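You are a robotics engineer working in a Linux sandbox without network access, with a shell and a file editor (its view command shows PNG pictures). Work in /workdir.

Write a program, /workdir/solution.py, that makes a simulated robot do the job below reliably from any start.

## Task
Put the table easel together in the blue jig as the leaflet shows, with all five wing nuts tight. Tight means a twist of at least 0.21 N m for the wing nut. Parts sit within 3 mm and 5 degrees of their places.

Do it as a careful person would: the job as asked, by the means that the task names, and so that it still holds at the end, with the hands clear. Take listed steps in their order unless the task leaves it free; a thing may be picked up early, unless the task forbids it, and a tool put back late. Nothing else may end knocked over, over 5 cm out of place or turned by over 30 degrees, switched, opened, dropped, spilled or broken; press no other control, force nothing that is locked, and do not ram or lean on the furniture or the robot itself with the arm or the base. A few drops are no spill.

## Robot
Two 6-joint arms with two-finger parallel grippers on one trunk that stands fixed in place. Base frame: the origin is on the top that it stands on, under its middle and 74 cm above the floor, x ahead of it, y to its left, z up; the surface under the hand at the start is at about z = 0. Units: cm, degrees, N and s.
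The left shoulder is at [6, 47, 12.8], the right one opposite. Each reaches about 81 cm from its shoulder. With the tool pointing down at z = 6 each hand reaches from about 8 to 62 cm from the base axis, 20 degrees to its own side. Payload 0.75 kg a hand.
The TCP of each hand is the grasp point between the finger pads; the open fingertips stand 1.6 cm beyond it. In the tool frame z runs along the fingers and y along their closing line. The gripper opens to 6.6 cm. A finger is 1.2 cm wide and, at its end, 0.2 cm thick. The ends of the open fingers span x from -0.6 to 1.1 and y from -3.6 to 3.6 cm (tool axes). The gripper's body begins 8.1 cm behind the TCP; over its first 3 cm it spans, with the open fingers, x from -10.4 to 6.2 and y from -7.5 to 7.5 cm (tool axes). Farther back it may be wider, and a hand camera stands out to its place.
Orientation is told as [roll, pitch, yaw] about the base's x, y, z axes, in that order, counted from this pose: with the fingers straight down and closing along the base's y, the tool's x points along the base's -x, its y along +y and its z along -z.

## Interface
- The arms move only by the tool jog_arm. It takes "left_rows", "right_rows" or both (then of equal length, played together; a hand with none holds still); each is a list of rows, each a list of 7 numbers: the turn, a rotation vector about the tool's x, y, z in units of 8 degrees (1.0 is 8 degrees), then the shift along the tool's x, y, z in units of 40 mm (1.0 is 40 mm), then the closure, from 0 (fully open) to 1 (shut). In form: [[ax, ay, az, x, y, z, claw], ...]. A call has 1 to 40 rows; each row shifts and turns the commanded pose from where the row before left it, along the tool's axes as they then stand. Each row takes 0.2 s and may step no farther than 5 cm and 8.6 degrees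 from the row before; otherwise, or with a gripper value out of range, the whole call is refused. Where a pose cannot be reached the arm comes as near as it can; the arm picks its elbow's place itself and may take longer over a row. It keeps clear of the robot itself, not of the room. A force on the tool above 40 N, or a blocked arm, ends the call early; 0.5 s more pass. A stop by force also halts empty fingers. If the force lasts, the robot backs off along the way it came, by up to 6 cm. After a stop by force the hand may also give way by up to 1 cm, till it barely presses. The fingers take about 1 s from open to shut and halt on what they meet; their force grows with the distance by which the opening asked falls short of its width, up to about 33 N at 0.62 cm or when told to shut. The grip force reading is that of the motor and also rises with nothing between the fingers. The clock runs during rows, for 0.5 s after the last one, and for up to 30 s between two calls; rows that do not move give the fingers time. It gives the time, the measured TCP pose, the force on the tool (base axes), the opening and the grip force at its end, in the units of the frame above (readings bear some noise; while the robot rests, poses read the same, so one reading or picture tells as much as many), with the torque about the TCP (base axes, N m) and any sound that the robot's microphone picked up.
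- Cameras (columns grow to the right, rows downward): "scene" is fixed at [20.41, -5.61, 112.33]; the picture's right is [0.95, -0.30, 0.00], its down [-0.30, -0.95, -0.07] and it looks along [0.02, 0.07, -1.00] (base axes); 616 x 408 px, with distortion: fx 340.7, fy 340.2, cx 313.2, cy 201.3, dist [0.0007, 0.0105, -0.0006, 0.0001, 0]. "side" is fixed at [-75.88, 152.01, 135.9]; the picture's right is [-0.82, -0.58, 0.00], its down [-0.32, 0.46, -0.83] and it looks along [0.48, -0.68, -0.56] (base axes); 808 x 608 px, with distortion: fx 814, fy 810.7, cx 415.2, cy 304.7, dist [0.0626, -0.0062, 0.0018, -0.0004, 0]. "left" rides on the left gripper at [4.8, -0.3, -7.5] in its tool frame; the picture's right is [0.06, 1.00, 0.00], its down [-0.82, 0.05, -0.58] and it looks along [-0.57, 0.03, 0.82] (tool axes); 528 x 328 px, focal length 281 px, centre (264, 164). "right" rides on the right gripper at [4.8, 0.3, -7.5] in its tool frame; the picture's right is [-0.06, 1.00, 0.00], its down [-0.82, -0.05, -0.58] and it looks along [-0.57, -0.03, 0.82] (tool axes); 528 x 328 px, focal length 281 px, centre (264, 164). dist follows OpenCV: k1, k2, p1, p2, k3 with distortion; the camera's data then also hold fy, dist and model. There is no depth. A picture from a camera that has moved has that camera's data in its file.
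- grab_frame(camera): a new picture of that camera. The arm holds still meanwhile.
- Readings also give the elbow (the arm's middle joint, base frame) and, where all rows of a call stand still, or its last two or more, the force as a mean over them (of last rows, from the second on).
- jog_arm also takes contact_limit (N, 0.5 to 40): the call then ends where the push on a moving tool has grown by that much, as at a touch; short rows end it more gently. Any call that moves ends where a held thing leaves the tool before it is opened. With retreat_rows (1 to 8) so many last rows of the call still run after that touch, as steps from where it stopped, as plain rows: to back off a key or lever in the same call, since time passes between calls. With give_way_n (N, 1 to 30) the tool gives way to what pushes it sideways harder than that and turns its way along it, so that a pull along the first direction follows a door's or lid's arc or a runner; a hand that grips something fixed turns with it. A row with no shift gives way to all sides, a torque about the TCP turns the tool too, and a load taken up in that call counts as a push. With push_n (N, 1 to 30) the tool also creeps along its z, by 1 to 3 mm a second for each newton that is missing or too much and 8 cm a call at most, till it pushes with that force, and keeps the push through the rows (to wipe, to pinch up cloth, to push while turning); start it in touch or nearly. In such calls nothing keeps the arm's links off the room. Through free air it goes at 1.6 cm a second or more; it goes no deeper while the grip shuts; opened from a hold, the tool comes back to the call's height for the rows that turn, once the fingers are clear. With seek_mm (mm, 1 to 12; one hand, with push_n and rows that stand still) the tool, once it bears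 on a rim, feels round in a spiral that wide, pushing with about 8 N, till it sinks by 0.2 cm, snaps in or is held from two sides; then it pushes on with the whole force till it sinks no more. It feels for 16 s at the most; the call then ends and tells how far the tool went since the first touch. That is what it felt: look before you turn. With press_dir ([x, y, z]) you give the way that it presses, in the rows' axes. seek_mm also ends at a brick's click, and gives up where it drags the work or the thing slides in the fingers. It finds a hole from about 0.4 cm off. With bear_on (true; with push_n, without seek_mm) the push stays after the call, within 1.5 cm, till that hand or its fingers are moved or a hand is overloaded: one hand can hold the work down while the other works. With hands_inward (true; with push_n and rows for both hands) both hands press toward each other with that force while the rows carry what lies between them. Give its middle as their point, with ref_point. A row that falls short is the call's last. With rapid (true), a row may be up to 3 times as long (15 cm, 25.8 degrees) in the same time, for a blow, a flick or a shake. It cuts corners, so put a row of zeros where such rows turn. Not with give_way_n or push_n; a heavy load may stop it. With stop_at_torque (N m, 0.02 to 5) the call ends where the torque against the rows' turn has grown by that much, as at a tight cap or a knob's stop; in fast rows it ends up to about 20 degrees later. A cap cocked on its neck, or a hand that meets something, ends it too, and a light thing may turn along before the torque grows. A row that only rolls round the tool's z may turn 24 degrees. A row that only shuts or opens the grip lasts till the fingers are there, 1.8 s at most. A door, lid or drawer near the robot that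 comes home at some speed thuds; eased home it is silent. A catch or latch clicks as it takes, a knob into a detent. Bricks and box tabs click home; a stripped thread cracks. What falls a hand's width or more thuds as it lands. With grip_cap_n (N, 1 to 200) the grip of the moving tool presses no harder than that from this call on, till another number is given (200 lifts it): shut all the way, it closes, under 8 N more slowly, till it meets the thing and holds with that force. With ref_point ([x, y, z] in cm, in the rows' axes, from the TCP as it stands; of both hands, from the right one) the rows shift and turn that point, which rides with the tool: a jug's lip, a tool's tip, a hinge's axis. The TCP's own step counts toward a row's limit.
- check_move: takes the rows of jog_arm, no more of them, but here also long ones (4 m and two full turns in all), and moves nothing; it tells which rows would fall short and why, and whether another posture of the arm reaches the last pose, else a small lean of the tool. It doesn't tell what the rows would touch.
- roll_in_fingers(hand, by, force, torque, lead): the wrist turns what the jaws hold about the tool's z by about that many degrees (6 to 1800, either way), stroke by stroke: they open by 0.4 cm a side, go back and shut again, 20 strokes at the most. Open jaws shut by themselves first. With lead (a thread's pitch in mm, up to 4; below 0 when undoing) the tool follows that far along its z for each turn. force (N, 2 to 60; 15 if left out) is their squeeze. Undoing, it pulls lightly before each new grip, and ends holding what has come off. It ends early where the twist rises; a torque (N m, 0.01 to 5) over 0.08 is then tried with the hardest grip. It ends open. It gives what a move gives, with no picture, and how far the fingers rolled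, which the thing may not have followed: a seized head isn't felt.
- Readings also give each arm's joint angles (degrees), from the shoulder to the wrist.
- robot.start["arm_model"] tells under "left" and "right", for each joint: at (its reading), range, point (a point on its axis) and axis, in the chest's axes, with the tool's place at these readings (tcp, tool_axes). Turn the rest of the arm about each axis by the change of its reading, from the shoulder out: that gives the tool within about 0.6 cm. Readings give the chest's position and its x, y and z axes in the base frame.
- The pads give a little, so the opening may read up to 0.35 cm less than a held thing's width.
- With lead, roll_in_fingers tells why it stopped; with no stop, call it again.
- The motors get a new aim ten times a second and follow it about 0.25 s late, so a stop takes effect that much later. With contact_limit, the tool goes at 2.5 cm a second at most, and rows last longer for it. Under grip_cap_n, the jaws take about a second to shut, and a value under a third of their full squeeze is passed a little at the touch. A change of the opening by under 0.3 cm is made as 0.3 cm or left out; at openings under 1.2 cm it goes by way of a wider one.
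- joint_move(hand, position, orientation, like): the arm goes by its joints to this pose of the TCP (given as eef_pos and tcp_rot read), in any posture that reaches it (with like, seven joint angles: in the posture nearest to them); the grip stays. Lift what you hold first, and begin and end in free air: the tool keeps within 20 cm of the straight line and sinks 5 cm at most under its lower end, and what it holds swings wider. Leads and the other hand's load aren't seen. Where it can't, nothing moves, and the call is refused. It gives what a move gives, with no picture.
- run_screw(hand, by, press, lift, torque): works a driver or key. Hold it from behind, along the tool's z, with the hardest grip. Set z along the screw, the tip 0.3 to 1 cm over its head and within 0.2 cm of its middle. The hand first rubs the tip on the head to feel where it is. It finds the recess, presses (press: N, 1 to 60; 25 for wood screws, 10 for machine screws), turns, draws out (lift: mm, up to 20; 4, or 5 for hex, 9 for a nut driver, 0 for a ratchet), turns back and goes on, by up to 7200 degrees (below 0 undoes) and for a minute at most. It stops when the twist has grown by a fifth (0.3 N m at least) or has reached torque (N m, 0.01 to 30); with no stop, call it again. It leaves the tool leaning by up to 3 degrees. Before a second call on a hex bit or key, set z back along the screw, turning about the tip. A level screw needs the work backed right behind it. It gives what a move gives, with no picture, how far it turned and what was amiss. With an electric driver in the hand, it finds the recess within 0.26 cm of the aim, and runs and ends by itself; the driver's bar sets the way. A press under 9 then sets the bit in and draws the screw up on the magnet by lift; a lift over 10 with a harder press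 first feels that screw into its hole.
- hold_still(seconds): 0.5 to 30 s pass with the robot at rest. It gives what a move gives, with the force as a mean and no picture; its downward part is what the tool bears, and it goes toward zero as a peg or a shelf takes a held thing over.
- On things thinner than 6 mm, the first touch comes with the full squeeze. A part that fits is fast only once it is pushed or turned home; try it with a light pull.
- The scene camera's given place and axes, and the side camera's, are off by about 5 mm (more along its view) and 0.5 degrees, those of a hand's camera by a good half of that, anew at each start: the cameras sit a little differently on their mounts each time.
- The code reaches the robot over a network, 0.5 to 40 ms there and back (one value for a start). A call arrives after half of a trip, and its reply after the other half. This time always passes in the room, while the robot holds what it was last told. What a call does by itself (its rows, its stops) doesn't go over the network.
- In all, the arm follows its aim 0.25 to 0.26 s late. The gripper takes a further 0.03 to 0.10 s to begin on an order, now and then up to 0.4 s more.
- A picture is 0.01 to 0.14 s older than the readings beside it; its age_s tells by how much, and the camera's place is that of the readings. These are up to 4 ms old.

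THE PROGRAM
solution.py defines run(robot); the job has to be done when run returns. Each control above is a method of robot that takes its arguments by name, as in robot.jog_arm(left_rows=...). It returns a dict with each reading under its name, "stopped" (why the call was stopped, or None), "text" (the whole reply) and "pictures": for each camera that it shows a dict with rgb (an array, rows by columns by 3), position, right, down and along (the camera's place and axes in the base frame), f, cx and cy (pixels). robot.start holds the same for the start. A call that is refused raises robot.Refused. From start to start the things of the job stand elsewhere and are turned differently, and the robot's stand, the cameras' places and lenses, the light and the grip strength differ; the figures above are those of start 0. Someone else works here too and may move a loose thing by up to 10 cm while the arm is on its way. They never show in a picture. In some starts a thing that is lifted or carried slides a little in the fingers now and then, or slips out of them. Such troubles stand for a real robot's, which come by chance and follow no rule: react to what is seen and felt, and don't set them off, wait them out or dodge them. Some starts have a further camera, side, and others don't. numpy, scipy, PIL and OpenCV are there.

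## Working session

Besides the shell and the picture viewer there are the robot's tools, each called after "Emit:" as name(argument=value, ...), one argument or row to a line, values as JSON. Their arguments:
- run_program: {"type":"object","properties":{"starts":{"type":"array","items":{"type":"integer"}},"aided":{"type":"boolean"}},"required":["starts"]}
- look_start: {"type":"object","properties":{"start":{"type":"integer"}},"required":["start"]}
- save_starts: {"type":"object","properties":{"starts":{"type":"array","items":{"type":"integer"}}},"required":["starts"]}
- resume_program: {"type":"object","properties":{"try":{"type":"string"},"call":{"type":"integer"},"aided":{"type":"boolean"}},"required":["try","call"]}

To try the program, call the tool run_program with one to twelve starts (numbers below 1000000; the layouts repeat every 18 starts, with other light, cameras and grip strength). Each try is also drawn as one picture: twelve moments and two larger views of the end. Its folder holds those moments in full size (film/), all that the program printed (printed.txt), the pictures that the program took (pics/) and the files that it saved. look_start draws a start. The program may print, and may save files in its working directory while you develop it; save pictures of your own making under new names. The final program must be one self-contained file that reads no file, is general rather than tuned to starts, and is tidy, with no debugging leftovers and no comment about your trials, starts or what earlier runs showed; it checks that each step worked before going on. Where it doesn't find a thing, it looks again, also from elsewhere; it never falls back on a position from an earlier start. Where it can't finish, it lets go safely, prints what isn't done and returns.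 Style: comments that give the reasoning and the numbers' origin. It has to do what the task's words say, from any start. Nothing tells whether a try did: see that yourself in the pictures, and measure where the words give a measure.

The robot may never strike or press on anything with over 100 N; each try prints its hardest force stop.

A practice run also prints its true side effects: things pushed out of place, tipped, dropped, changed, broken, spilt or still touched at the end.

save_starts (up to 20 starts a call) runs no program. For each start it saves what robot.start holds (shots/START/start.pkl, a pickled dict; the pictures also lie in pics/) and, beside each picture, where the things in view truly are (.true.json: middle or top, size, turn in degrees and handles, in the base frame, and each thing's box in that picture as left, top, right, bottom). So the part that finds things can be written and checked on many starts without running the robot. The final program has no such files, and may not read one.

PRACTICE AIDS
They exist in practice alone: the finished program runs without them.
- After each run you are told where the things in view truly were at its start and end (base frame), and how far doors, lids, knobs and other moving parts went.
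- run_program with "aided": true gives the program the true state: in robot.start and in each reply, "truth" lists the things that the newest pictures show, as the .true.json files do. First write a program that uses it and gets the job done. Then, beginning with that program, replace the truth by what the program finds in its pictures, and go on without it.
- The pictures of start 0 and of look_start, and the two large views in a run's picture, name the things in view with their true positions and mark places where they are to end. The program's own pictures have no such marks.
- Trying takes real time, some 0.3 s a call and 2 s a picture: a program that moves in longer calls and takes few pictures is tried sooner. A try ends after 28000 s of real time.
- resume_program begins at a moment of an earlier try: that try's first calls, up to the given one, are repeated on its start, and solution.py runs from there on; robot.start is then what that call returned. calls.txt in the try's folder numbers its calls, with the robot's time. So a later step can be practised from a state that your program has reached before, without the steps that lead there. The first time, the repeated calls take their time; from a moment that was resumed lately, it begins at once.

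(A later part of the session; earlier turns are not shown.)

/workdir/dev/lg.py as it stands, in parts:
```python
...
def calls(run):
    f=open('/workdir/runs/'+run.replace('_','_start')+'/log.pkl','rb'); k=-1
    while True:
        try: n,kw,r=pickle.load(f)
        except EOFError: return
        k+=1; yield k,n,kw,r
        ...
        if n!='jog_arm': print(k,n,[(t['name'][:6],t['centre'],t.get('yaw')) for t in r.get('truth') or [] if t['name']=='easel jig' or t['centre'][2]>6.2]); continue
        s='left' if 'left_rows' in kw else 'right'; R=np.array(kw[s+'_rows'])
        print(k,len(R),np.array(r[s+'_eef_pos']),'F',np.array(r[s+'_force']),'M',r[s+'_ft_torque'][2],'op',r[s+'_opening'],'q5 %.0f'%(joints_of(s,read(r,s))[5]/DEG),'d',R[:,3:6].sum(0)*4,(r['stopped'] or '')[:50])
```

```bash
cd /workdir; cat src/60_handle.py
```

```text
# ------------------------------------------------------------------ ways to hold things

WIDTH = {"ledge": 2.0, "head rail": 2.2, "leg": 2.0, "mast": 2.2, "prop": 1.8, "washer": 2 * WASHER_RADIUS, "nut": 2 * NUT_BODY}
CARRY = 8.8      # a carried part's underside stays this high: above the tallest stud with its nut
AROUND = np.arange(12) * 30 * DEG

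# Pairs of points between which a small part can be pinched, with their costs. A nut goes best by its body or its wing
# tips, else by one wing, or from a wing's top to the body's foot; a finger between both wings would get wedged there.
NUT_PINCHES = [(0, (0, -NUT_BODY, 0.4), (0, NUT_BODY, 0.4)), (0, (-WING_TIP[0], 0, WING_TIP[1]), (WING_TIP[0], 0, WING_TIP[1]))]
NUT_PINCHES += [(cost, np.multiply(a, (s, 1, 1)), np.multiply(b, (s, 1, 1))) for s in (1, -1) for cost, a, b in (
    (2, (1.15, -0.12, 1.3), (1.15, 0.12, 1.3)), (2, (1.48, 0, 1.75), (-NUT_BODY, 0, 0)), (4, (1.2, 0, 1.75), (0.3, 0, 0)))]
WASHER_PINCHES = [(0, point, point * (-1, -1, 1)) for point in np.array(disc(0, 0.1, WASHER_RADIUS, 8)[:4])]


@dataclass(eq=False)
class Hold:
    """One way to hold a part. G is the tool's pose in the part's frame; the lower the cost, the safer the hold."""
    G: np.ndarray
    width: float
    cost: float
    firm: bool = True            # whether the pads square the part up, so that its pose in the hand is known
    arm: Arm = None
    opening: float = OPEN        # of the fingers on their way down
    goal: np.ndarray = None      # the part's pose at the end of the move
    measured: bool = False       # whether a picture has shown the part in the fingers

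    def plus(self, cost, **changes):
        return replace(self, cost=self.cost + cost, **changes)


def cheapest(holds):
    return min(holds, key=lambda hold: hold.cost, default=None)


def pinch(point, yaw, lean):
    """The tool pose with the pads over a point and their lowest corners at its height, the camera looking toward yaw.

    A negative lean (degrees, about the closing line) lowers the camera's side of the hand."""
    R = hanging(yaw) @ turn(Y * lean * DEG)
    T = pose(point - R @ (TIP_X - 0.48 * np.clip(lean / 40, -1, 1), 0, TIP), R)
    return raised(T, point[2] - app(T, FINGERTIP)[:, 2].min())


def holds_across(kind, places, yaws, leans):
    """Holds across a rail or slat; the first place and an upright hand are best."""
    height = 1.9 if kind == "ledge" else 0.25      # clear of the jig's guides, or of what a slat lies on
    return [Hold(pinch(np.array([x, 0, height]), yaw, lean), WIDTH[kind], 0.1 * abs(x - places[0]) + (lean / 40) ** 2)
            for x in places for yaw in yaws for lean in leans]


def seating_holds(kind):
    """The holds in which a part can be put into its seat while the camera sees both."""
    if kind in ("ledge", "head rail"):
        # The first place puts a peg almost under the camera, where it shows the rail's place lengthwise best.
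        places = np.array([1.5, 0, -1.5] if kind == "ledge" else [-2.5, -1, 1])
        leans = 0, -10, 10, -20, 20, -30
        return holds_across(kind, places, (0,), leans) + holds_across(kind, -places, (np.pi,), leans)
    if kind in LONG_PARTS:
        places = (-10, -12, -8, -14) if kind == "prop" else (LEG_HOLE if kind == "leg" else MAST_HOLE) + np.array([2.5, 1.5, 4])
        return holds_across(kind, places, (0,), (0, -10, 10, -20))
    if kind == "washer":
        # On its stand the fingers can go down past it on both sides; elsewhere they go down to the ground.
        return [Hold(pinch(Z * height, yaw, lean), WIDTH[kind], cost + (lean / 20) ** 2) for lean in (0, -8, 8, -15, 15)
                for height, yaws, cost in ((-0.3, (0, np.pi), 0), (0.08, AROUND, 1.5)) for yaw in yaws]
    # A nut is held by its body, with the wrist's axis through its wings, so that rolling the wrist turns it.
    holds = []
    for yaw in (0, np.pi):
        for lean in (0, -4, 4, -7, 7, -10, 10, -13, 13):
            T = pinch(np.zeros(3), yaw, lean)
            T = moved(T, -app(T, (0.1, 0, TIP - 1)) * (1, 1, 0))
            holds.append(Hold(T, WIDTH[kind], (lean / 8) ** 2 + 3 * (abs(lean) > 10)))
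    return holds


def shifting_holds(part, ground):
    """Any holds that will do for laying a part somewhere else as it is."""
    if part.kind in LONG_PARTS and tilt(part.T) < 45:
        return holds_across(part.kind, part.shape.middle[0] + np.array([0, -3, 3, -6, 6, -9]), (0, np.pi), (0, -15, 15, -30))
    if part.kind in LONG_PARTS:
        # A rail on its side is taken by its top and bottom faces, beside its middle peg.
        body = part.shape.solids[0]
        flat = pose(body.middle, turn(X * -90 * DEG * np.sign(part.T[2, 1])))
        return [Hold(flat @ pinch(np.array([x, 0, z]), yaw, lean), 2 * body.middle[2], 0.1 * abs(x) + z + 1 + (lean / 40) ** 2)
                for x in (-2.2, 2.2, -4, 4) for z in (-0.7, -0.3, 0.1, 0.4) for yaw in (0, np.pi) for lean in (0, -15, 15)]
    holds, rises = [], (0, 0.3, 0.6, BOARD)      # beside a board, one finger may have to stay above it
    for cost, *ends in NUT_PINCHES if part.kind == "nut" else WASHER_PINCHES:
        a, b = app(part.T, ends)
        width = norm((b - a)[:2])
        # The pads are 1 cm wide, so they may be turned or shifted until each end lies 0.3 cm off their middle.
        liberties = (0, 0), (-1, 0), (1, 0), (0, -1), (0, 1)
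        for half, (skew, off), rise, lean in product((-1, 1), liberties, rises, (0, -15, 15, 22, -30, 30)):
            if abs(b[2] - a[2]) < 0.45 * width and (rise == 0 or ground + rise < min(a[2], b[2]) + 0.1):
                yaw = heading(b - a) + half * np.pi / 2 + skew * min(0.6 / width, 25 * DEG)
                T = pinch(np.r_[(a + b)[:2] / 2, ground + rise] + turn(Z * yaw) @ X * 0.3 * off, yaw, lean)
                holds.append(Hold(inv(part.T) @ T, width, cost + abs(skew) + 1.5 * abs(off) + 2 * rise + (lean / 30) ** 2, False))
    # The last resort, close to an arm's foot or a wall, is to catch any end of it; that at least turns it.
    for yaw, off in product(np.arange(36) * 10 * DEG, np.arange(-3, 4) * 0.4):
        along, line = turn(Z * yaw)[:, :2].T
        spread = (part.corners - part.middle) @ line
        point = part.middle + line * (spread.max() + spread.min()) / 2 + along * off
        wedged = abs(line @ part.T[:3, 2]) > 0.8 and abs((point - part.middle) @ part.T[:3, 0]) < 0.7
        for rise, lean in product(rises[::3], (0, 12, 22, 32, -20, -40)):
            if not wedged and ground + rise < part.middle[2] + 0.3:
                T = pinch(np.r_[point[:2], ground + rise], yaw, lean)
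                holds.append(Hold(inv(part.T) @ T, np.ptp(spread), 7 + 3 * abs(off) + 2 * rise, False))
    return holds


def righting_holds(part, ground, leans=(0, 15, 25, 30, 35, -15, -30, -40, -46, -52)):
    """Holds along the x axis of a part that lies on its side, about which the hand can then swing it upright.

    The gripper's body lets the hand lean by 35 degrees to one side and by 55 to the other."""
    if part.kind != "nut":
        foot = Z * (part.shape.solids[0].corners[:, 2].max() + 0.22)
        return [Hold(pinch(foot, yaw, lean), 0.5, (lean / 60) ** 2, False)
                for yaw in (np.pi / 2, -np.pi / 2) for lean in (30, 40, 45, -40, -48, -55)]
    point, yaw = np.r_[app(part.T, Z * WING_TIP[1])[:2], ground], heading(np.cross(part.T[:3, 0], Z))
    return [Hold(inv(part.T) @ pinch(point, yaw + swing, lean), 2 * WING_TIP[0], (lean / 40) ** 2, False)
            for swing in (0, np.pi) for lean in leans]


# ------------------------------------------------------------------ moving things

class Hands(Bench):
    def __init__(self, robot):
        super().__init__(robot)
        self.part = self.hold = None      # what is being worked on, and how it is held
        self.taken_at = None              # the tool's pose when it last closed on a part
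        self.mishaps = []                 # such poses that did not work out

    # -------------------------------------------------------------- planning

    def with_arms(self, holds):
        return [replace(hold, arm=arm) for hold in holds for arm in self.arms]

    def strain(self, hold, places, lift=3):
        """How awkward the hold is with the part at each of a stack of places, and up to lift above them."""
        poses = places @ hold.G
        strain = hold.arm.strain(poses, hold.width + 1.2)
        k = np.flatnonzero(strain < np.inf)
        strain[k[hold.arm.strain(raised(poses[k], lift), hold.width + 1.2, 2) == np.inf]] = np.inf
        return strain

    def takes(self, part, holds):
        """The best of the holds for taking the part where it lies, each with an opening that its neighbours allow."""
        found, relief = [], Relief(self.world(part))
        for hold in sorted(holds, key=lambda hold: hold.cost):
            T = part.T @ hold.G
            if found and hold.cost > found[0].cost + 3:
                break
            too_far = norm(T[:2, 3] - SHOULDER[hold.arm.side][:2]) > 75
            if too_far or relief.headroom(app(T, both_fingers(LOWER_BLADE, hold.width))) < -0.12:
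                continue
            for play, margin, cost in ((1.8, 0.4, 0), (1.2, 0.4, 0.3), (1.2, 0.2, 0.8), (0.8, 0.2, 1.3), (0.8, 0, 2.5)):
                if relief.headroom(app(T, both_fingers(LOWER_BLADE, hold.width + play)), margin) > -0.12:
                    cost += self.strain(hold, part.T[None])[0]
                    cost += sum(norm(gap(T, other) * (1, 1, 1, 8, 8, 8)) < 1.5 for other in self.mishaps)
                    found += [hold.plus(cost, opening=hold.width + play)] * int(cost < np.inf)
                    break
        return sorted(found, key=lambda hold: hold.cost)[:12]

    def delivers(self, holds, goals, costs, lift=3):
        """Those of the holds that can bring the part to one of the goals, each with its best goal."""
        totals = [costs + self.strain(hold, goals, lift) for hold in holds]
        return [hold.plus(total.min(), goal=goals[total.argmin()]) for hold, total in zip(holds, totals) if total.min() < np.inf]

    def berths(self, part, relief):
        """Level poses (cost, pose) of a long part's middle where it is borne on both sides and has nothing in its way."""
        low, high = part.shape.corners.min(0) - part.shape.middle, part.shape.corners.max(0) - part.shape.middle
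        own = np.array(box(np.arange(low[0] - 1.5, high[0] + 1.5, 0.4), np.linspace(low[1] - 1.5, high[1] + 1.5, 9), (0,)))
        spread = np.minimum(0.25 * (high - low), 3)[:2]
        places = [(0, 0), (-19, 0), (-21, 0)] + [(x, s * y) for x in (0, 6, -6) for y in (25, 30, 35, 40) for s in (1, -1)]
        for x, y in places:
            for yaw in (90, -90) if y == 0 else (0, 90, 180, -90):
                T = self.jig.T @ level(x, y, 0, yaw * DEG)
                heights = relief.under(app(T, own))
                bearing = own[heights > heights.max() - 0.15, :2]
                if (bearing.min(0) < -spread).all() and (bearing.max(0) > spread).all() and self.room.on_table(app(T, own)).all():
                    yield norm(T[:3, 3] - part.middle) / 40, raised(T, heights.max())

    def clearings(self, part, relief, arms):
        """Level poses (cost, pose) for a small part on flat ground in reach of all the arms.

        The best have room for it to tumble and for a leaning hand, and lie at an easy reach."""
        points = Plan((8, -50), (55, 50), 2).at(0).reshape(-1, 3)
        points[:, 2] = relief.under(points)
        reach = np.max([norm(points[:, :2] - SHOULDER[arm.side][:2]) for arm in arms], 0)
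        drops, bumps = ([abs(relief.under(points, s * r) - points[:, 2]) > 0.1 for r in radii]
                        for s, radii in ((-1, (1.8, 3)), (1, (2.4, 4, 6))))
        walled = 1 - self.room.open_at(points[:, None] + np.array(disc(0, 6, 13))).mean(1)
        way = norm(points - part.middle)
        cost = drops[1] + 1.0 * bumps[1] + 0.5 * bumps[2] + 4 * walled + ((reach - 34) / 20) ** 2 + way / 40
        overshadowed = relief.under(points, 4) > points[:, 2] + 2.6
        cost[drops[0] | bumps[0] | overshadowed | ~self.room.on_table(points + 3 * X) | (way < 3)] = np.inf
        return [(cost[k], level(*points[k], yaw)) for k in np.argsort(cost)[:50] for yaw in AROUND if cost[k] < np.inf]

    def best_shift(self, part, holds, stances, onward=()):
        """The cheapest hold, with its goal, for laying a part down elsewhere in one of the stances (cost, turn).

        If there are onward holds, the part must then lie so that one of those can take it."""
        relief, found = Relief(self.world(part)), []
        stances = [(cost, pose(-R @ part.shape.middle * (1, 1, 0) - Z * (part.shape.corners @ R.T)[:, 2].min(), R))
                   for cost, R in stances]
        for arm in self.arms:
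            own = self.takes(part, [replace(hold, arm=arm) for hold in holds])
            heir = min(onward, key=lambda hold: (hold.cost, hold.arm is not arm)).arm if onward else arm
            spots = own and list(self.berths(part, relief) if part.kind in LONG_PARTS else self.clearings(part, relief, [arm, heir]))
            if spots:
                costs, goals = map(np.array, zip(*((a + b, spot @ stance) for a, spot in spots for b, stance in stances)))
                if onward:
                    costs += np.min([hold.cost + self.strain(hold, goals) for hold in onward], 0)
                found += self.delivers(own, goals, costs)
        return cheapest(found)

    def plan_shift(self, part, onward, enough):
        """How to bring a part nearer to being taken to its seat: stand it up, hand it over or lay it in the open.

        It is stood up at once if that costs less than enough."""
        ground = min(part.corners[:, 2].min(), Relief(self.world(part)).under(part.middle, 0.4))
        if tilt(part.T) < 25:
            holds = shifting_holds(part, ground) + (seating_holds(part.kind) if part.kind == "nut" else [])
            return self.best_shift(part, holds, [(0, np.eye(3))], onward) or self.best_shift(part, holds, [(0, np.eye(3))])
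        # Let go at up to 50 degrees, a nut rights itself; the ledge at up to 28.
        rests = (0, 15, 25, 32, 39) if part.kind == "nut" else (0, 10, 18)
        stances = [((rest / 25) ** 2, turn(X * rest * DEG * np.sign(part.T[2, 1]))) for rest in rests]
        hold = self.best_shift(part, righting_holds(part, ground), stances) if abs(part.T[2, 0]) < 0.25 else None
        if hold and hold.cost < enough:
            return hold
        # Laid in the open first, it is easier to stand up.
        holds = shifting_holds(part, ground)
        as_it_is = [(0, turn(Z * -heading(part.T[:3, 0])) @ part.T[:3, :3] if part.kind == "nut" else
                     turn(X * 90 * DEG * np.sign(part.T[2, 1])))]
        easy = self.with_arms([replace(hold, cost=0) for hold in righting_holds(part, ground, (30, -46))])
        rough = self.best_shift(part, holds, as_it_is, easy) or self.best_shift(part, holds, as_it_is)
        return hold if hold and not (rough and rough.cost + 3 < hold.cost) else rough

    def best_push(self, thing, strokes):
        """How shut fingers best make one of the strokes (cost, start, way) at a thing: the arguments for push(), or None."""
        relief, best = Relief(self.world(thing)), (np.inf, None)
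        leans = [(0, Z * 0)] + [(lean / 30, turn(Z * yaw) @ X * lean * DEG) for lean in (14, 28) for yaw in AROUND]
        costs, axes = map(np.array, zip(*((cost, hanging(yaw, lean)) for cost, lean in leans for yaw in AROUND)))
        tips = app(pose(np.zeros((len(axes), 3)), axes), both_fingers(FINGERTIP, 0))
        for cost, start, way in strokes:
            poses = pose(start - np.c_[tips.mean(1)[:, :2], tips[..., 2].min(1)], axes)
            blades = app(poses, both_fingers(LOWER_BLADE, 0))
            free = (self.room.relief.headroom(blades, 0.2) > 0) & (relief.headroom(blades + way, 0.2) > 0)
            for arm in self.arms if free.any() else ():
                total = cost + costs[free] + sum(arm.strain(pose(shift) @ poses[free], 0) for shift in (Z * 0, Z * 3, way))
                if total.min() < best[0]:
                    best = total.min(), (thing, arm, poses[free][total.argmin()], way)
        return best[1]

    def plan_room(self, part):
        """How to push a board back by 1.6 cm from a small part that lies at its edge; near the edge's middle, lest it turn."""
        for board in self.boards:
            own, half = app(inv(board.T), part.middle), board.shape.corners.max(0)
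            axis = np.argmax((abs(own) - half)[:2])
            out = np.eye(3)[axis] * np.sign(own[axis])
            if 0 < abs(own[axis]) - half[axis] < 2.2:
                start, way = out * (half[axis] + 1.4) + 0.3 * Z, board.T[:3, :3] @ out * -2.3
                return self.best_push(board, [(abs(aside) / 2, app(board.T, start + np.cross(Z, out) * aside), way)
                                              for aside in range(-5, 6)])
        return None

    def plan_push(self, part):
        """How to push a small part toward open ground."""
        relief, strokes = Relief(self.world(part)), []
        ground = min(part.corners[:, 2].min(), relief.under(part.middle, 0.4))
        for way in np.array(disc(0, 0, 5, 24)):
            track = part.middle + np.outer(np.linspace(0.3, 1, 6), way)
            if (relief.under(track, 0.6) < part.middle[2]).all() and self.room.on_table(track).all():
                crowded = ((relief.under(track[-1] + disc(0, 0, 3)) > ground + 0.3).mean()
                           + 3 * (~self.room.open_at(track[-1] + disc(0, 0, 10))).mean())
                strokes += [(10 * crowded + back + 2 * (rise + abs(aside)),
                             np.r_[(part.middle - unit(way) * back + np.cross(Z, unit(way)) * aside)[:2], ground + rise], way)
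                            for back, aside, rise in product((1.3, 1.8, 2.3), (0, -0.5, 0.5), (0.1, 0.5))]
        return self.best_push(part, strokes)

    # -------------------------------------------------------------- doing

    def push(self, thing, arm, T, way):
        self.use(arm).gape = 0
        arm.travel(raised(T, 4), CARRY + 3)
        short = arm.sink(T, 0.5, 0.12)
        note("pushing", thing, short=short, way=way, lean=180 - tilt(T), miss=arm.miss(T))
        if short > 0.55:
            raise Trouble(f"the fingers do not get down behind the {thing.kind}")
        arm.follow([arm.nudged(way * share + Z * arm.pressed) for share in np.linspace(0.1, 1, 10)])
        arm.withdraw(3)
        thing.T = moved(thing.T, way * 0.7)      # the first part of the way is through the air

    def pick(self, part, hold):
        arm, small = self.use(hold.arm), part.kind not in LONG_PARTS
        self.taken_at = part.T @ hold.G
        arm.gape = hold.opening
        arm.travel(raised(self.taken_at, 4.5), CARRY + 3)
        if not self.refit(arm.see(), part):
            self.forget(part)
            raise Trouble(f"the {part.kind} is no longer where it was")
        T = part.T @ hold.G
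        # Small parts lie so low that the fingers go down until they touch the ground.
        grounded = small and Relief(self.world(part)).headroom(app(T, both_fingers(FINGERTIP, hold.opening))) < 0.15
        short = arm.sink(raised(T, -0.35 * grounded), 0.5 + 0.2 * grounded, 0.12 if small else 0.2) - 0.35 * grounded
        if short > 0.55:
            raise Trouble(f"the fingers met something {short:.1f} cm too high beside the {part.kind}")
        arm.grip(0, arm.pressed)
        note("gripped", part, short=short, opening=arm.opening, miss=arm.miss(T), pressed=arm.pressed, F=arm.force[2])
        # The pads give by up to 0.35 cm.
        if not (hold.width - 0.45 < arm.opening < hold.width + 0.2 if hold.firm else arm.opening > 0.06):
            raise Trouble(f"the fingers did not close on the {part.kind}")
        # The pads turn the part square to themselves and take it to the middle; the rest stays as it was.
        slip = gap(inv(T) @ raised(arm.T, -short * grounded), np.eye(4))
        hold.G = hold.G @ moved(np.eye(4), slip * (1, 0, 1, 0, 1, 0))
        self.forget(part)
        self.hold, self.taken_at = hold, arm.T
        arm.withdraw(3)

    def carry(self, goal):
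        """Bring the held part to goal, low over everything else."""
        arm, there = self.hold.arm, goal @ self.hold.G
        load = app(inv(self.hold.G), self.part.shape.corners)
        height = CARRY + max(T[2, 3] - app(T, load)[:, 2].min() for T in (arm.T, there))
        arm.travel(there, height, load, 2.5)

    def let_go(self, lift=3):
        hold, self.hold = self.hold, None
        self.part.T = hold.arm.T @ inv(hold.G)
        hold.arm.grip(max(hold.arm.opening + 1.3, hold.opening * (not hold.firm)))
        hold.arm.withdraw(lift)

    def lay(self, goal):
        """Put the held part down at goal. One that is to right itself is let go just short of the ground."""
        arm, part = self.hold.arm, self.part
        self.carry(raised(goal, 2))
        beyond = 0.2 if self.hold.firm else -0.05
        short = arm.sink(raised(goal, -beyond) @ self.hold.G, 0.2, 0.3)
        note("laid", part, short=short - beyond, pressed=arm.pressed, opening=arm.opening, F=arm.force[2])
        self.let_go()
        part.T = raised(part.T, beyond - short)
        if tilt(goal) < 45 and abs(goal[2, 0]) < 0.01:
            part.T = level(*part.T[:2, 3], part.corners[:, 2].min(), heading(part.T[:3, 0]))
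        self.loose.append(part)

    def fetch(self, kind, goals):
        """Take a part of this kind in a hold that can bring it to one of the goals, after shifting it if need be."""
        onward = self.delivers(self.with_arms(seating_holds(kind)), np.array(goals), 0, 2.5 if kind == "nut" else 4)
        if not onward:
            raise Trouble(f"no hand reaches the {kind}'s seat")
        self.part = self.locate(kind, [T[:3, 3] for T in self.mishaps])
        # After each shift the planning is content with less, or it might shift the part to and fro for ever.
        for enough in np.arange(4, 14, 1.5):
            part = self.part
            direct = cheapest(self.takes(part, onward)) if tilt(part.T) < 25 else None
            will_do = direct and direct.cost < enough + max(0, cheapest(onward).cost - 1.5)
            shift = None if will_do else self.plan_shift(part, onward, enough)
            hold = direct if direct and not (shift and shift.cost < direct.cost) else shift
            failures = sum(norm(T[:2, 3] - part.middle[:2]) < 2.5 for T in self.mishaps)
            # From 7 on, a hold is of the last resort.
            risk = 0 if kind in LONG_PARTS else hold.cost + 3 * failures if hold else np.inf
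            push = (risk > 7 and self.plan_room(part)) or (risk > 9.5 and self.plan_push(part))
            self.taken_at = part.T
            if push:
                self.push(*push)
            elif hold:
                note("plan" if hold is direct else "shift", part, arm=hold.arm.side, cost=hold.cost, at=hold.G[:3, 3], lean=180 - tilt(part.T @ hold.G), then=180 - tilt(hold.goal @ hold.G), rest=tilt(hold.goal), to=app(hold.goal, part.shape.middle), w=hold.width, open=hold.opening)
                self.pick(part, hold)
                if hold is direct:
                    return
                self.lay(hold.goal)
            else:
                raise Trouble(f"no hand can take the {kind} as it lies")
            self.last_seen[kind] = part.T[:3, 3]
            self.part = self.examine(part) if kind == "nut" else self.locate_washer() if kind == "washer" else part
            if not self.part:
                raise Trouble("the nut has rolled away")
        raise Trouble(f"the {kind} does not come to lie as it should")

    def feel_hold(self, view):
        """Measure how the part sits between the fingers. The pads fix it across; it may have slid or tipped along them."""
        hold, part = self.hold, self.part
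        spin = 5 if part.kind == "nut" else 0.7
        tips = 2 if part.kind in LONG_PARTS else 4
        rated = []
        for wide in (1, 3):
            part.T = view.tool @ inv(hold.G)
            radii = (12, 8, 6, 4, 3, 2) if part.kind in LONG_PARTS else (8, 6, 4, 3, 2, 2)
            fit = Fit([(view, part)], self.world(), (0.3 * wide, 0.05, 0.15 * wide, 0.7, tips * wide, spin),
                      (24, 18) * (wide > 1) + radii, view.tool[:3, :3])
            note("held", part, view, fit, marks=fit.marks, G=gap(inv(view.tool) @ part.T, inv(hold.G)))
            rated.append((fit.score - 0.025 * wide, part.T))
            if fit.score > (0.7 if part.kind in LONG_PARTS else 0.43):
                break
        rating, part.T = max(rated, key=lambda entry: entry[0])
        # Over a ground of its own colour a part shows too few edges to be measured; the last measure then stands.
        if rating > 0.4:
            shift = find_hole(view, part) if part.kind in ("leg", "mast") else 0
            hold.G, hold.measured = pose(-X * shift) @ inv(part.T) @ view.tool, True
        part.T = view.tool @ inv(hold.G)
        if rating < 0.25 and not hold.measured:
            raise Trouble(f"the {part.kind} does not sit in the fingers as it should")

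    def sighted(self, T, view):
        """Where a view shows a pose T that is given in the jig's frame."""
        step = self.sight_jig(view, [self.part])
        if step is None:
            raise Trouble("the jig is no longer where it was")
        return step @ self.jig.T @ T

    def aimed(self, seat):
        """The tool pose that puts the held part in its seat (a pose in the jig's frame), by a new picture of both."""
        arm, view = self.hold.arm, self.hold.arm.see()
        self.feel_hold(view)
        goal = self.sighted(seat, view)
        # At the end of the arm's reach a small part may as well go on a few degrees askew.
        out, beyond = arm.overreach(arm.as_read(goal @ self.hold.G))
        askew = np.clip((beyond + 0.7) / HAND, 0, 4 * DEG) * (self.part.kind not in LONG_PARTS)
        return moved(goal, np.r_[0, 0, 0, np.cross(out, Z) * askew]) @ self.hold.G

    def is_home(self, seat, tries):
        """Check by a picture what the hand's height cannot tell: a nut may be beside its stud, a slat's end on top of one."""
        if self.part.kind in ("ledge", "head rail", "washer"):
            return True
        off = (self.aimed(seat) @ inv(self.hold.G) - self.part.T)[:3, 3]
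        note("home?", self.part, off=off, tr=tr(self.part.kind, self.part.middle))
        # The tall ledge rocks in its guides, so that a nut which is on one of its studs may be 0.2 cm off.
        return norm(off[:2]) < 0.17 + 0.03 * tries if self.part.kind == "nut" else norm(off) < 0.45 + 0.1 * tries

    def set_down(self, seat, depth):
        """Lower the held part into its seat; depth is how far it sinks once it meets its studs or guides."""
        arm, kind = self.hold.arm, self.part.kind
        rail, nut = kind in ("ledge", "head rail"), kind == "nut"
        self.carry(raised(self.jig.T @ seat, depth + 2.6))
        # The pictures are least sure along the pads, so later tries feel to either side by what the bevels take in.
        for k, side in enumerate((0, 1, -1, 0, 2, -2)):
            arm.sink(raised(self.aimed(seat), depth + 1), 0, 0.3)
            T = self.aimed(seat)
            T = moved(T, unit(T[:3, 0] * (1, 1, 0)) * side * (0 if nut else 0.17 if rail or kind == "prop" else 0.09))
            if not arm.reaches(T, arm.opening, 1):
                break
            short = arm.sink(raised(T, -0.2), depth + 0.2, 0.09 if kind in LONG_PARTS else 0.07, 7 if rail else 4) - 0.2
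            note("lowered", self.part, short=short, miss=arm.miss(T), force=arm.force, pressed=arm.pressed)
            # A rail with one end on a guide is only 0.35 cm too high in its middle.
            if short < (0.22 + 0.03 * k if rail else 0.5) and self.is_home(seat, k):
                return
            arm.withdraw(depth + 3.2 - short)
        raise Trouble(f"the {kind} does not go into its seat")

    def put_back(self):
        """Lay what is still in the fingers back where it was taken or, failing that, on what is under it."""
        for back in (True, False):
            if not self.hold:
                return
            arm, part = self.hold.arm, self.part
            part.T = arm.T @ inv(self.hold.G)
            try:
                arm.grip(0)
                if arm.opening < 0.06:
                    return
                arm.withdraw(2)
                self.lay(self.taken_at @ inv(self.hold.G) if back else raised(part.T, -self.room.relief.headroom(part.corners)))
            except Trouble as trouble:
                print(f"Trouble with putting the {part.kind} back: {trouble}.")

    def recover(self):
        """After a mishap: put back what is still held, free the hands, and look at the place afresh."""
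        if self.taken_at is not None:
            self.mishaps.append(self.taken_at)
        self.put_back()
        place = (self.part or self.jig).middle
        if self.part:
            self.last_seen[self.part.kind] = place
        self.free_hands()
        self.review(*self.round_view(place))

    def free_hands(self):
        self.part = self.hold = self.taken_at = None
        for arm in self.busy:
            arm.grip(min(OPEN, max(arm.gape, arm.opening + 1.2)))
            arm.withdraw(3)
```

```bash
cd /workdir; cat src/50_look.py; cat dev/ab.py; cat dev/e7.py
```

```text
# ------------------------------------------------------------------ keeping track of things

LONG_PARTS = {"ledge": 1, "head rail": 1, "leg": 2, "mast": 1, "prop": 1}


class Bench:
    """Both arms, and what is known of the things around them."""

    def __init__(self, robot):
        self.jig, self.built, self.loose, self.boards = None, [], [], []
        self.room = Room(self.world)
        self.right, self.left = self.arms = [Arm(robot, side, self.room) for side in ("right", "left")]
        self.busy = set(self.arms)
        self.last_seen = {}

    def world(self, but=None):
        return [thing for thing in [self.jig] + self.built + self.loose + self.boards if thing and thing is not but]

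    def forget(self, thing):
        self.loose = [other for other in self.loose if other is not thing]

    def use(self, arm):
        """Send the other arm out of the way, to a place over its own side of the table."""
        for other in self.busy - {arm}:
            s = np.sign(SHOULDER[other.side][1])
            other.travel(pose((30, s * 36, 24), hanging(-s * 20 * DEG)), 20)
        self.busy = {arm} - {None}
        return arm

    def onlooker(self, point):
        """The arm on a point's side of the table, ready to look; near the middle, the one that is at work."""
        arm = max(self.arms, key=lambda arm: point[1] * np.sign(SHOULDER[arm.side][1]) + 12 * (arm in self.busy))
        self.use(arm).gape = OPEN
        return arm

    # -------------------------------------------------------------- the jig

    def calibrate(self, arm):
        """Look at the jig from six sides, to find the errors of this arm's joints and camera. The right arm comes first."""
        self.use(arm).grip(OPEN)
        known, s = arm is self.left, np.sign(SHOULDER[arm.side][1])
        arm.offsets, arm.shift = np.zeros(6), np.zeros(3)
        middle = np.array([30, -4, PLATE])
        views = [arm.glance(middle, 36, arm.bearing(middle) + next(arm.whims), row=130)]
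        arm.calibrate_mount(views)
        seen = find_jig(views[0])
        fit = Fit([(views[0], seen)], [], (2, 2, 2, 4, 4, 4), (20, 16, 12, 10, 8, 6, 4, 3, 2, 2))
        if fit.score < 0.4:
            raise Trouble(f"the {arm.side} camera does not find the jig")
        sightings = [arm.sighting(views[0], seen, fit)]
        if not known:
            self.jig = Thing("jig", seen.T)
        arm.calibrate_joints(sightings, self.jig, known)
        for x, y, distance, swing, pitch, roll in ((7, 5, 21, -55, 0, 0), (6, -2, 24, 10, -20, 0), (-7, -4, 23, -25, 0, 20),
                                                   (-7, 6, 20, 60, 0, 0), (0, 6, 24, 140, 15, -15)):
            if not known:
                self.room.jig = self.jig.T[:2, 3]
            point = app(self.jig.T, (x, s * y, 2))
            views.append(arm.glance(point, distance, arm.bearing(point) - s * swing * DEG, pitch, roll))
            seen = Thing("jig", self.jig.T)
            fit = Fit([(views[-1], seen)], [], (1, 1, 1, 2, 2, 2), (14, 10, 8, 6, 4, 3, 2, 2))
            if fit.score > 0.5:
                sightings.append(arm.sighting(views[-1], seen, fit))
                arm.calibrate_joints(sightings, self.jig, known)
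        arm.calibrate_mount(views)
        misfit = arm.calibrate_joints(sightings, self.jig, known)
        note("calibrated", n=len(sightings), misfit=misfit, jig=self.jig.T[:2, 3])
        # The misfit is in standard deviations.
        if len(sightings) < 4 or misfit > 2.5:
            raise Trouble(f"the {arm.side} camera's views of the jig do not agree")

    def sight_jig(self, view, others=(), anywhere=False):
        """The rigid step that takes the jig, with all that is built in it, to where this view shows it; None if it does not.

        The step is mostly this posture's share of the calibration error. One too
        large for that means that the jig has slid, and its place is updated."""
        group, rated = [self.jig] + self.built, []
        near, far = ((0.15, 0.15, 0.1, 0.1, 0.1, 0.3), (8, 6, 4, 3, 2, 2)), ((1, 1, 0.1, 0.1, 0.1, 3), (24, 20, 14, 10, 6, 4, 3, 2))
        # A wider search finds false matches more easily, so it has to fit clearly better.
        for handicap, (doubt, radii) in ((0, near), (0.1, far), (0.25, far))[:2 + anywhere]:
            start = find_jig(view).T @ inv(self.jig.T) if handicap > 0.1 else np.eye(4)
            seen = [Thing(thing.kind, start @ thing.T) for thing in group]
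            fit = Fit([(view, thing) for thing in seen], seen + self.loose + self.boards + list(others), doubt, radii)
            rated.append((fit.score * min(1, fit.count / (20 + 300 * handicap)) - handicap, fit.count, seen[0].T))
            if rated[-1][0] > 0.55:
                break
        rating, count, T = max(rated, key=lambda entry: entry[0])
        if rating < 0.55 and not anywhere: note("jig", None, view, r=np.array([r[0] for r in rated]), n=count, moved=gap(T, self.jig.T))
        if rating < 0.3:
            return None
        flat = level(*T[:2, 3], 0, heading(T[:3, 0]))
        if count > 100 and rating > 0.4 and norm(app(flat, self.jig.shape.corners) - self.jig.corners).max() > 0.5:
            slide = flat @ inv(self.jig.T)
            note("JIG SLID", None, view, r=rating, n=count, by=gap(flat, self.jig.T))
            for thing in group:
                thing.T = slide @ thing.T
        return T @ inv(self.jig.T)

    def align(self, views, others=(), anywhere=False):
        """Correct the views' poses by the jig where they show it."""
        placed = []
        for view in views:
            step = self.sight_jig(view, others, anywhere)
            placed += [] if step is None else [(view, inv(step @ self.jig.T) @ view.T)]
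        for view, T in placed:
            view.T = self.jig.T @ T

    # -------------------------------------------------------------- from afar

    def overview(self, arm, points, yaws):
        """Far pictures of these points, and the plan of the table round them."""
        self.use(arm).gape = OPEN
        views = [arm.glance((*point, 2), 38, yaw, 12, row=60) for point, yaw in zip(points, yaws)]
        if arm.cast is None:
            # Most of what an overview shows is grey board and grey-green table.
            arm.cast = np.median([np.median(view.tones[view.open, 1]) for view in views])
            for view in views:
                view.cast = arm.cast
        return views, Plan(np.min(points, 0) - 23, np.max(points, 0) + 23, 0.25, self.room)

    def side_view(self, arm):
        s = np.sign(SHOULDER[arm.side][1])
        points = [self.room.jig + (1 + 6 * (-1) ** k, s * (24.5 + 7 * k)) for k in range(4)]
        return self.overview(arm, points, [-s * 90 * DEG] * 4)

    def round_view(self, point):
        arm = self.onlooker(point)
        views, plan = self.overview(arm, [point[:2]] * 3, arm.bearing(point) + np.array([-60, 0, 60]) * DEG + next(arm.whims))
        if norm(point - self.jig.middle) < 22:
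            self.align(views, anywhere=True)
        return views, plan

    def survey(self, arm, board, kinds):
        """Find a board and the parts that lie on an arm's side."""
        views, plan = self.side_view(arm)
        if all(thing.kind != board for thing in self.boards):
            self.boards += filter(None, [find_board(board, plan, views, self.world())])
        self.review(views, plan, kinds)

    def lacking(self, kinds):
        return [kind for kind in kinds if sum(thing.kind == kind for thing in self.built + self.loose) < LONG_PARTS[kind]]

    def review(self, views, plan, kinds=LONG_PARTS):
        """Bring the map up to date: drop what is no longer where it was, and take in what is new."""
        for part in [thing for thing in self.loose if plan.covers(thing.middle) and thing.kind != "washer"]:
            seen = Thing(part.kind, part.T)
            rating = rate_long(seen, views, self.world(part)) if part.kind in LONG_PARTS else 0
            if part.kind in LONG_PARTS: note("still?", part, rating=rating, moved=norm(seen.corners - part.corners).max())
            if rating < 0.4 or norm(seen.corners - part.corners).max() > 1.2:
                self.forget(part)
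        tried = []
        while self.lacking(kinds) and len(tried) < 8:
            places = [(share, place) for share, place in find_oblongs(self.lacking(kinds), plan, views, self.world())
                      if share > 0.3 and all(norm(place[:2, 3] - other[:2, 3]) > 1.5 for other in tried)]
            if not places:
                break
            tried.append(places[0][1])
            note("oblong", None, views[len(tried) % len(views)], share=float(places[0][0]), p=tried[-1][:3, 3], yaw=heading(tried[-1][:3, 0]) / DEG)
            self.identify(tried[-1], self.lacking(kinds))
        self.add_lumps(plan, views)

    def add_lumps(self, plan, views):
        """Warm patches that are neither a known thing nor a rim of one count as lumps."""
        known = [thing for thing in self.built + self.loose if thing.kind in ("nut", "lump")]
        lumps = [lump for lump in find_lumps(plan, views, self.world())
                 if all(norm(lump.middle[:2] - other.middle[:2]) > 2.1 for other in known)]
        if lumps: note("lumps", at=" ".join("%.0f,%.0f,%.0f" % tuple(lump.T[:3, 3]) for lump in lumps))
        self.loose += lumps

    # -------------------------------------------------------------- from near

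    def close_views(self, point, distance, yaw, spread, pitch, row):
        """Two pictures of a point, from either side of yaw; none if the camera cannot get there."""
        arm = self.onlooker(point)
        yaw = arm.bearing(point) if yaw is None else min(
            yaw + np.arange(-2, 3) * np.pi, key=lambda either: abs(either - arm.bearing(point)))
        try:
            views = [arm.glance(point, distance, yaw + s * spread * DEG, pitch, row=row, floor=10) for s in (-1, 1)]
        except Unreachable:
            return []
        for board in self.boards:
            seen = Thing(board.kind, board.T)
            fit = Fit([(view, seen) for view in views], self.world(board), (0.4, 0.4, 0.01, 0.02, 0.02, 1), (10, 8, 6, 4, 3, 2))
            if fit.count > 30 and fit.score > 0.4:
                board.T = seen.T
        return views

    def identify(self, place, kinds):
        """Find out which long part lies on an oblong and which way round, with its length across the pictures."""
        views = self.close_views(place[:3, 3], 24, heading(place[:3, 1]), 25, 5, 90)
        rated = []
        for slack in (1, 10):
            rated += [(rate_long(part, views, self.world(), slack) - slack / 100, part)
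                      for kind in kinds for part in long_guesses(kind, place, self.room.relief) if views]
            rating, part = max(rated, key=lambda entry: entry[0], default=(0, None))
            if rating > 0.7:
                break
        if rating > 0.55:
            self.loose.append(part)
        if views: note("is", part, views[0], p=part.middle, tilt=tilt(part.T), all=" ".join("%s%.2f" % (t.kind[:3], r) for r, t in sorted(rated, key=lambda e: -e[0])[:4]), second=dump(views[1]))

    def examine(self, thing):
        """The wing nut that lies at or near a thing's place, which it replaces in the map; or None."""
        self.forget(thing)
        views = self.close_views(thing.middle, 17, None, 50, -8, 130)
        if not views:
            return None
        plan = Plan(thing.middle[:2] - 7, thing.middle[:2] + 7, 0.25, self.room)
        self.loose = [other for other in self.loose if other.kind != "lump" or norm(other.middle - thing.middle) > 5]
        nut = find_nut(thing.middle, views, self.world())
        self.loose += filter(None, [nut])
        self.add_lumps(plan, views)
        dump(views[1])
        return nut

    def locate_washer(self):
        """Look on its stand or where it last was, then ever farther from there."""
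        for washer in [thing for thing in self.loose if thing.kind == "washer"]:
            self.forget(washer)
        board = next((thing for thing in self.boards if thing.kind == "rail board"), self.jig)
        first = self.last_seen.get("washer", app(board.T, STAND))
        grid = first * (1, 1, 0) + np.array(box(np.arange(-4, 5) * 11, np.arange(-7, 8) * 11, (0,)))
        for point in sorted(grid[self.room.on_table(grid)], key=lambda point: norm(point - first))[:30]:
            point[2] = self.room.relief.under(point, 0.6)
            views = self.close_views(point, 20, None, 40, 0, 100)
            found = [find_washer(view, point, 7, self.world()) for view in views]
            if found: note("washer?", found[0][1], views[0], scores=np.array([f[0] for f in found]), a=found[0][1].middle, b=found[1][1].middle, second=dump(views[1]))
            if found and min(score for score, _ in found) > 0.5 and norm(found[0][1].middle - found[1][1].middle) < 0.8:
                washer = Thing("washer", level(*(found[0][1].T + found[1][1].T)[:3, 3] / 2, heading(board.T[:3, 0])))
                self.loose.append(washer)
                off = (washer.middle - app(board.T, STAND)) * (1, 1, 0)
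                if norm(off) < 1.5 and "washer" not in self.last_seen:
                    # Untouched, it marks its stand's place better than the board's far edges do.
                    board.T, washer.T[2, 3] = moved(board.T, off), STAND[2]
                return washer
        raise Trouble("the washer is nowhere to be seen")

    def locate(self, kind, avoid):
        """A loose part of this kind, the nearest to the jig first but last those at places to avoid."""
        if kind == "washer":
            return self.locate_washer()

        def remoteness(thing):
            # A lump on the jig is most often a rim of what is built there.
            doubtful = thing.kind == "lump" and thing.T[2, 3] > PLATE - 0.1
            shunned = sum(norm((thing.middle - place)[:2]) < 2.5 for place in avoid)
            return norm(thing.middle - self.jig.middle) + 150 * doubtful + 100 * shunned

        front = app(self.jig.T, (-14, 0, 0))
        for search in (None, lambda: self.side_view(self.right), lambda: self.round_view(self.jig.middle),
                       lambda: self.round_view(front), lambda: self.side_view(self.left)):
            if search:
                self.review(*search())
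            for _ in range(5):
                parts = [thing for thing in self.loose if thing.kind == kind or (thing.kind, kind) == ("lump", "nut")]
                part = min(parts, key=remoteness, default=None)
                if part is None or (search is None and part.kind == "lump" and part.T[2, 3] > PLATE - 0.1):
                    break
                part = self.examine(part) if kind == "nut" else part
                if part:
                    return part
        raise Trouble(f"no {kind} is to be seen")

    def refit(self, view, part):
        """Correct a loose part's place by a picture from just above it. Gives whether it is there."""
        world, before = self.world(part), part.middle
        if part.kind == "washer":
            score, seen = find_washer(view, part.T[:3, 3], 0.6, world)
            part.T = moved(part.T, (seen.middle - before) * (1, 1, 0))
            note("hover", part, view, score=score, moved=part.middle - before)
            return score > 0.4
        if part.kind == "nut":
            # Its wings are so thin that their edges are told apart only once the silhouette is in place.
            window = Window(view, before, world)
            area, shift = window.match(part.shape, part.T[:3, :3])
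            part.T = moved(part.T, view.point(view.pixel(before + shift @ window.axes), before[2]) - before)
            fit = Fit([(view, part)], world, (0.1, 0.1, 0.01, 0.1, 0.1, 4), (5, 4, 3, 2, 2))
            note("hover", part, view, fit, area=area, moved=part.middle - before)
            return area > 1 and fit.score > 0.3
        fit = Fit([(view, part)], world, (0.5, 0.5, 0.08, 0.4, 0.4, 2), (20, 14, 10, 6, 4, 3, 2, 2))
        note("hover", part, view, fit, marks=fit.marks, moved=part.middle - before)
        return fit.score > 0.45
"""ab.py run side [first last]: residual read - modelled aim, at calls that roll the wrist or travel"""
from lg import *
def hist(run,s):
    aim=None
    for k,n,kw,r in calls(run):
        if n=='start': aim=read(r,s); continue
        if n!='jog_arm' or s+'_rows' not in kw: continue
        R=np.array(kw[s+'_rows'])
        for row in R: aim=aim@pose(row[3:6]*4,turn(row[:3]*8*DEG))
        T=read(r,s); st=r['stopped'] or ('OOR' if 'out of reach' in r['text'] else '')
        out=unit((T[:3,3]-SHOULDER[s])*(1,1,0)); d=(T-aim)[:3,3]
        yield k,len(R),np.array([d@out,d@np.cross(Z,out),d[2]]),(joints_of(s,T)-joints_of(s,aim))/DEG,abs(R[:,2]).sum()*8,st,r
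        if st: aim=T
if __name__=='__main__':
    a,b=int(sys.argv[3]),int(sys.argv[4])
    for k,n,d,dq,roll,st,r in hist(sys.argv[1],sys.argv[2]):
        if a<=k<=b and (st or roll>30 or len(sys.argv)>5): print(k,n,d,dq.round(1),f'{roll:.0f}',r[sys.argv[2]+'_opening'],st[:70])
CAP=3300
class Enough(BaseException): pass
_play=Arm.play
def _capped(s,*a,**k):
    if Logged.clock>CAP: raise Enough()
    return _play(s,*a,**k)
Arm.play=_capped
def main(b,robot): rest(b,-4)
def rest(b,first):
    n=int(os.getcwd().split('start')[-1].split('_')[0])
    if n%6==1:
        old2=Job.middle_nut
        def middle_nut(b):
            old2(b); b.fold(next(t for t in b.built if t.kind=='prop')); b.part=None
        Job.middle_nut=middle_nut
    for k,(name,step,*args) in enumerate(b.steps(),-4):
        if k<first: continue
        if not b.attempt(name,step,*args):
            note('GAVE UP',step=name); b.put_back(); b.free_hands()
            if k<7 or b.troubles>MISHAPS: break
        elif k>=-1: checkpoint(b,str(k+1))
    b.stand_clear()
```

```bash
cd /workdir; cat dev/lg.py | head -40; cat > dev/t60.py <<'EOF'
from lg import *
import re,collections,glob
cnt=collections.Counter()
ex={}
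for d in sorted(glob.glob('runs/036_*')):
    run='036_'+d.split('start')[-1]
    for k,n,kw,r in calls(run):
        if n=='jog_arm' and ('out of reach' in r['text'] or r['stopped']):
            s='left' if 'left_rows' in kw else 'right'
            R=np.array(kw[s+'_rows'])
            kind='grip' if not abs(R[:,:6]).sum() else 'roll' if abs(R[:,2]).sum()>3 else 'move'
            m=[l for l in r['text'].split('\n') if 'out of reach' in l]
            key=(kind, re.sub(r'[\d.]+','#',(r['stopped'] or '')[:60]), re.sub(r'[1-9][\d.]*|0\.[1-9]\d*','#',m[0][:200]) if m else '')
            cnt[key]+=1; ex[key]=(run,k,m[0][:260] if m else '')
for k,v in cnt.most_common(): print(v,k,ex[k])
EOF
cd dev; python t60.py 2>&1 | cut -c1-520 | head -40
```

```text
"""lg.py run first last [side]: per-call readings"""
import sys,pickle,numpy as np
from core import *
np.set_printoptions(precision=2,suppress=True,linewidth=220)
def calls(run):
    f=open('/workdir/runs/'+run.replace('_','_start')+'/log.pkl','rb'); k=-1
    while True:
        try: n,kw,r=pickle.load(f)
        except EOFError: return
        k+=1; yield k,n,kw,r
def read(r,s):
    ro,p,y=np.array(r[s+'_tcp_rot'])*DEG; return pose(r[s+'_eef_pos'],turn(Z*y)@turn(Y*p)@turn(X*ro)@DOWN)
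if __name__=='__main__':
    a,b=int(sys.argv[2]),int(sys.argv[3]); step=int(sys.argv[4]) if len(sys.argv)>4 else 1
    for k,n,kw,r in calls(sys.argv[1]):
        if k>b: break
        if k<a or (k-a)%step: continue
        if n!='jog_arm': print(k,n,[(t['name'][:6],t['centre'],t.get('yaw')) for t in r.get('truth') or [] if t['name']=='easel jig' or t['centre'][2]>6.2]); continue
        s='left' if 'left_rows' in kw else 'right'; R=np.array(kw[s+'_rows'])
        print(k,len(R),np.array(r[s+'_eef_pos']),'F',np.array(r[s+'_force']),'M',r[s+'_ft_torque'][2],'op',r[s+'_opening'],'q5 %.0f'%(joints_of(s,read(r,s))[5]/DEG),'d',R[:,3:6].sum(0)*4,(r['stopped'] or '')[:50])
```

```bash
cd /workdir; ls runs | tail -14; ls runs/036_start222; cd dev; sed -i "s#glob.glob('runs/036_\*')#glob.glob('/workdir/runs/036_*')#" t60.py; python t60.py 2>&1 | cut -c1-560 | head -40
```

```text
035_start214
035_start215
036_start216
036_start217
036_start221
036_start222
036_start224
036_start226
036_start228
036_start230
036_start232
036_start234
036_start248
036_start252
calls.txt
ck_0.pkl
ck_1.pkl
ck_11.pkl
ck_12.pkl
ck_2.pkl
ck_3.pkl
ck_4.pkl
ck_5.pkl
ck_6.pkl
ck_7.pkl
ck_8.pkl
ck_9.pkl
film
film.png
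log.pkl
notes.txt
pics
printed.txt
solution.py
v001.pkl
v002.pkl
v003.pkl
v004.pkl
v005.pkl
v006.pkl
v007.pkl
v008.pkl
v009.pkl
v010.pkl
v011.pkl
v012.pkl
v013.pkl
v014.pkl
v015.pkl
v016.pkl
v017.pkl
v018.pkl
v019.pkl
v020.pkl
v021.pkl
v022.pkl
v023.pkl
v024.pkl
v025.pkl
v026.pkl
v027.pkl
v028.pkl
v029.pkl
v030.pkl
v031.pkl
v032.pkl
v033.pkl
v034.pkl
v035.pkl
v036.pkl
v037.pkl
v038.pkl
v039.pkl
v040.pkl
v041.pkl
v042.pkl
v043.pkl
v044.pkl
v045.pkl
v046.pkl
v047.pkl
v048.pkl
v049.pkl
v050.pkl
v051.pkl
v052.pkl
v053.pkl
v054.pkl
v055.pkl
v056.pkl
v057.pkl
v058.pkl
v059.pkl
v060.pkl
v061.pkl
v062.pkl
v063.pkl
v064.pkl
v065.pkl
v066.pkl
v067.pkl
v068.pkl
v069.pkl
v070.pkl
v071.pkl
v072.pkl
v073.pkl
v074.pkl
v075.pkl
v076.pkl
v077.pkl
v078.pkl
v079.pkl
v080.pkl
v081.pkl
v082.pkl
v083.pkl
v084.pkl
v085.pkl
v086.pkl
v087.pkl
v088.pkl
v089.pkl
v090.pkl
v091.pkl
v092.pkl
v093.pkl
v094.pkl
v095.pkl
v096.pkl
v097.pkl
v098.pkl
v099.pkl
v100.pkl
v101.pkl
v102.pkl
v103.pkl
v104.pkl
v105.pkl
v106.pkl
v107.pkl
v108.pkl
v109.pkl
v110.pkl
v111.pkl
v112.pkl
v113.pkl
v114.pkl
v115.pkl
v116.pkl
v117.pkl
v118.pkl
v119.pkl
v120.pkl
v121.pkl
v122.pkl
v123.pkl
v124.pkl
v125.pkl
v126.pkl
v127.pkl
v128.pkl
v129.pkl
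v130.pkl
v131.pkl
v132.pkl
v133.pkl
v134.pkl
v135.pkl
v136.pkl
v137.pkl
v138.pkl
v139.pkl
v140.pkl
v141.pkl
v142.pkl
v143.pkl
v144.pkl
v145.pkl
v146.pkl
v147.pkl
v148.pkl
v149.pkl
v150.pkl
v151.pkl
v152.pkl
v153.pkl
v154.pkl
v155.pkl
v156.pkl
v157.pkl
v158.pkl
v159.pkl
v160.pkl
v161.pkl
v162.pkl
v163.pkl
v164.pkl
v165.pkl
v166.pkl
v167.pkl
v168.pkl
v169.pkl
v170.pkl
v171.pkl
v172.pkl
v173.pkl
v174.pkl
v175.pkl
v176.pkl
v177.pkl
v178.pkl
v179.pkl
v180.pkl
v181.pkl
v182.pkl
v183.pkl
v184.pkl
v185.pkl
v186.pkl
v187.pkl
v188.pkl
114 ('roll', 'stopped in row # (right hand): the torque grew by the amount', '') ('036_252', 1729, '')
19 ('roll', 'stopped in row # (right hand): the torque grew by the amoun', '') ('036_252', 706, '')
15 ('roll', 'stopped in row # (left hand): the torque grew by the amount ', '') ('036_252', 2106, '')
13 ('grip', '', "right hand out of reach, approached as far as the arm can: row # (row #: the arm can't take that pose from this posture; short by 0.0 cm and # degrees)") ('036_252', 1515, "right hand out of reach, approached as far as the arm can: row 1 (row 1: the arm can't take that pose from this posture; short by 0.0 cm and 3.0 degrees)")
9 ('move', 'stopped in row # (right hand): the held thing left the tool;', '') ('036_224', 1460, '')
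4 ('grip', '', 'right hand out of reach, approached as far as the arm can: row # (row #: the arm is stretched; short by 0.0 cm and # degrees)') ('036_234', 1597, 'right hand out of reach, approached as far as the arm can: row 1 (row 1: the arm is stretched; short by 0.0 cm and 4.0 degrees)')
4 ('grip', '', "left hand out of reach, approached as far as the arm can: row # (row #: the arm can't take that pose from this posture; short by 0.0 cm and # degrees)") ('036_234', 1821, "left hand out of reach, approached as far as the arm can: row 1 (row 1: the arm can't take that pose from this posture; short by 0.0 cm and 4.0 degrees)")
3 ('grip', '', 'left hand out of reach, approached as far as the arm can: row # (row #: the arm is stretched; short by 0.0 cm and # degrees)') ('036_216', 1521, 'left hand out of reach, approached as far as the arm can: row 1 (row 1: the arm is stretched; short by 0.0 cm and 5.0 degrees)')
1 ('move', 'stopped in row # (right hand): the torque grew by the amount', '') ('036_222', 946, '')
1 ('roll', '', "right hand out of reach, approached as far as the arm can: row # (row #: the arm would meet the robot's body; short by # cm and 0.0 degrees)") ('036_222', 959, "right hand out of reach, approached as far as the arm can: row 38 (row 38: the arm would meet the robot's body; short by 0.3 cm and 0.0 degrees)")
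1 ('roll', 'stopped in row # (right hand): the held thing left the tool;', '') ('036_222', 1550, '')
1 ('roll', 'stopped in row # (left hand): the torque grew by the amount', '') ('036_224', 2046, '')
1 ('move', 'stopped in row # (left hand): the held thing left the tool; ', '') ('036_226', 356, '')
1 ('roll', 'stopped in row # (right hand): the held thing left the tool', '') ('036_252', 1588, '')
```

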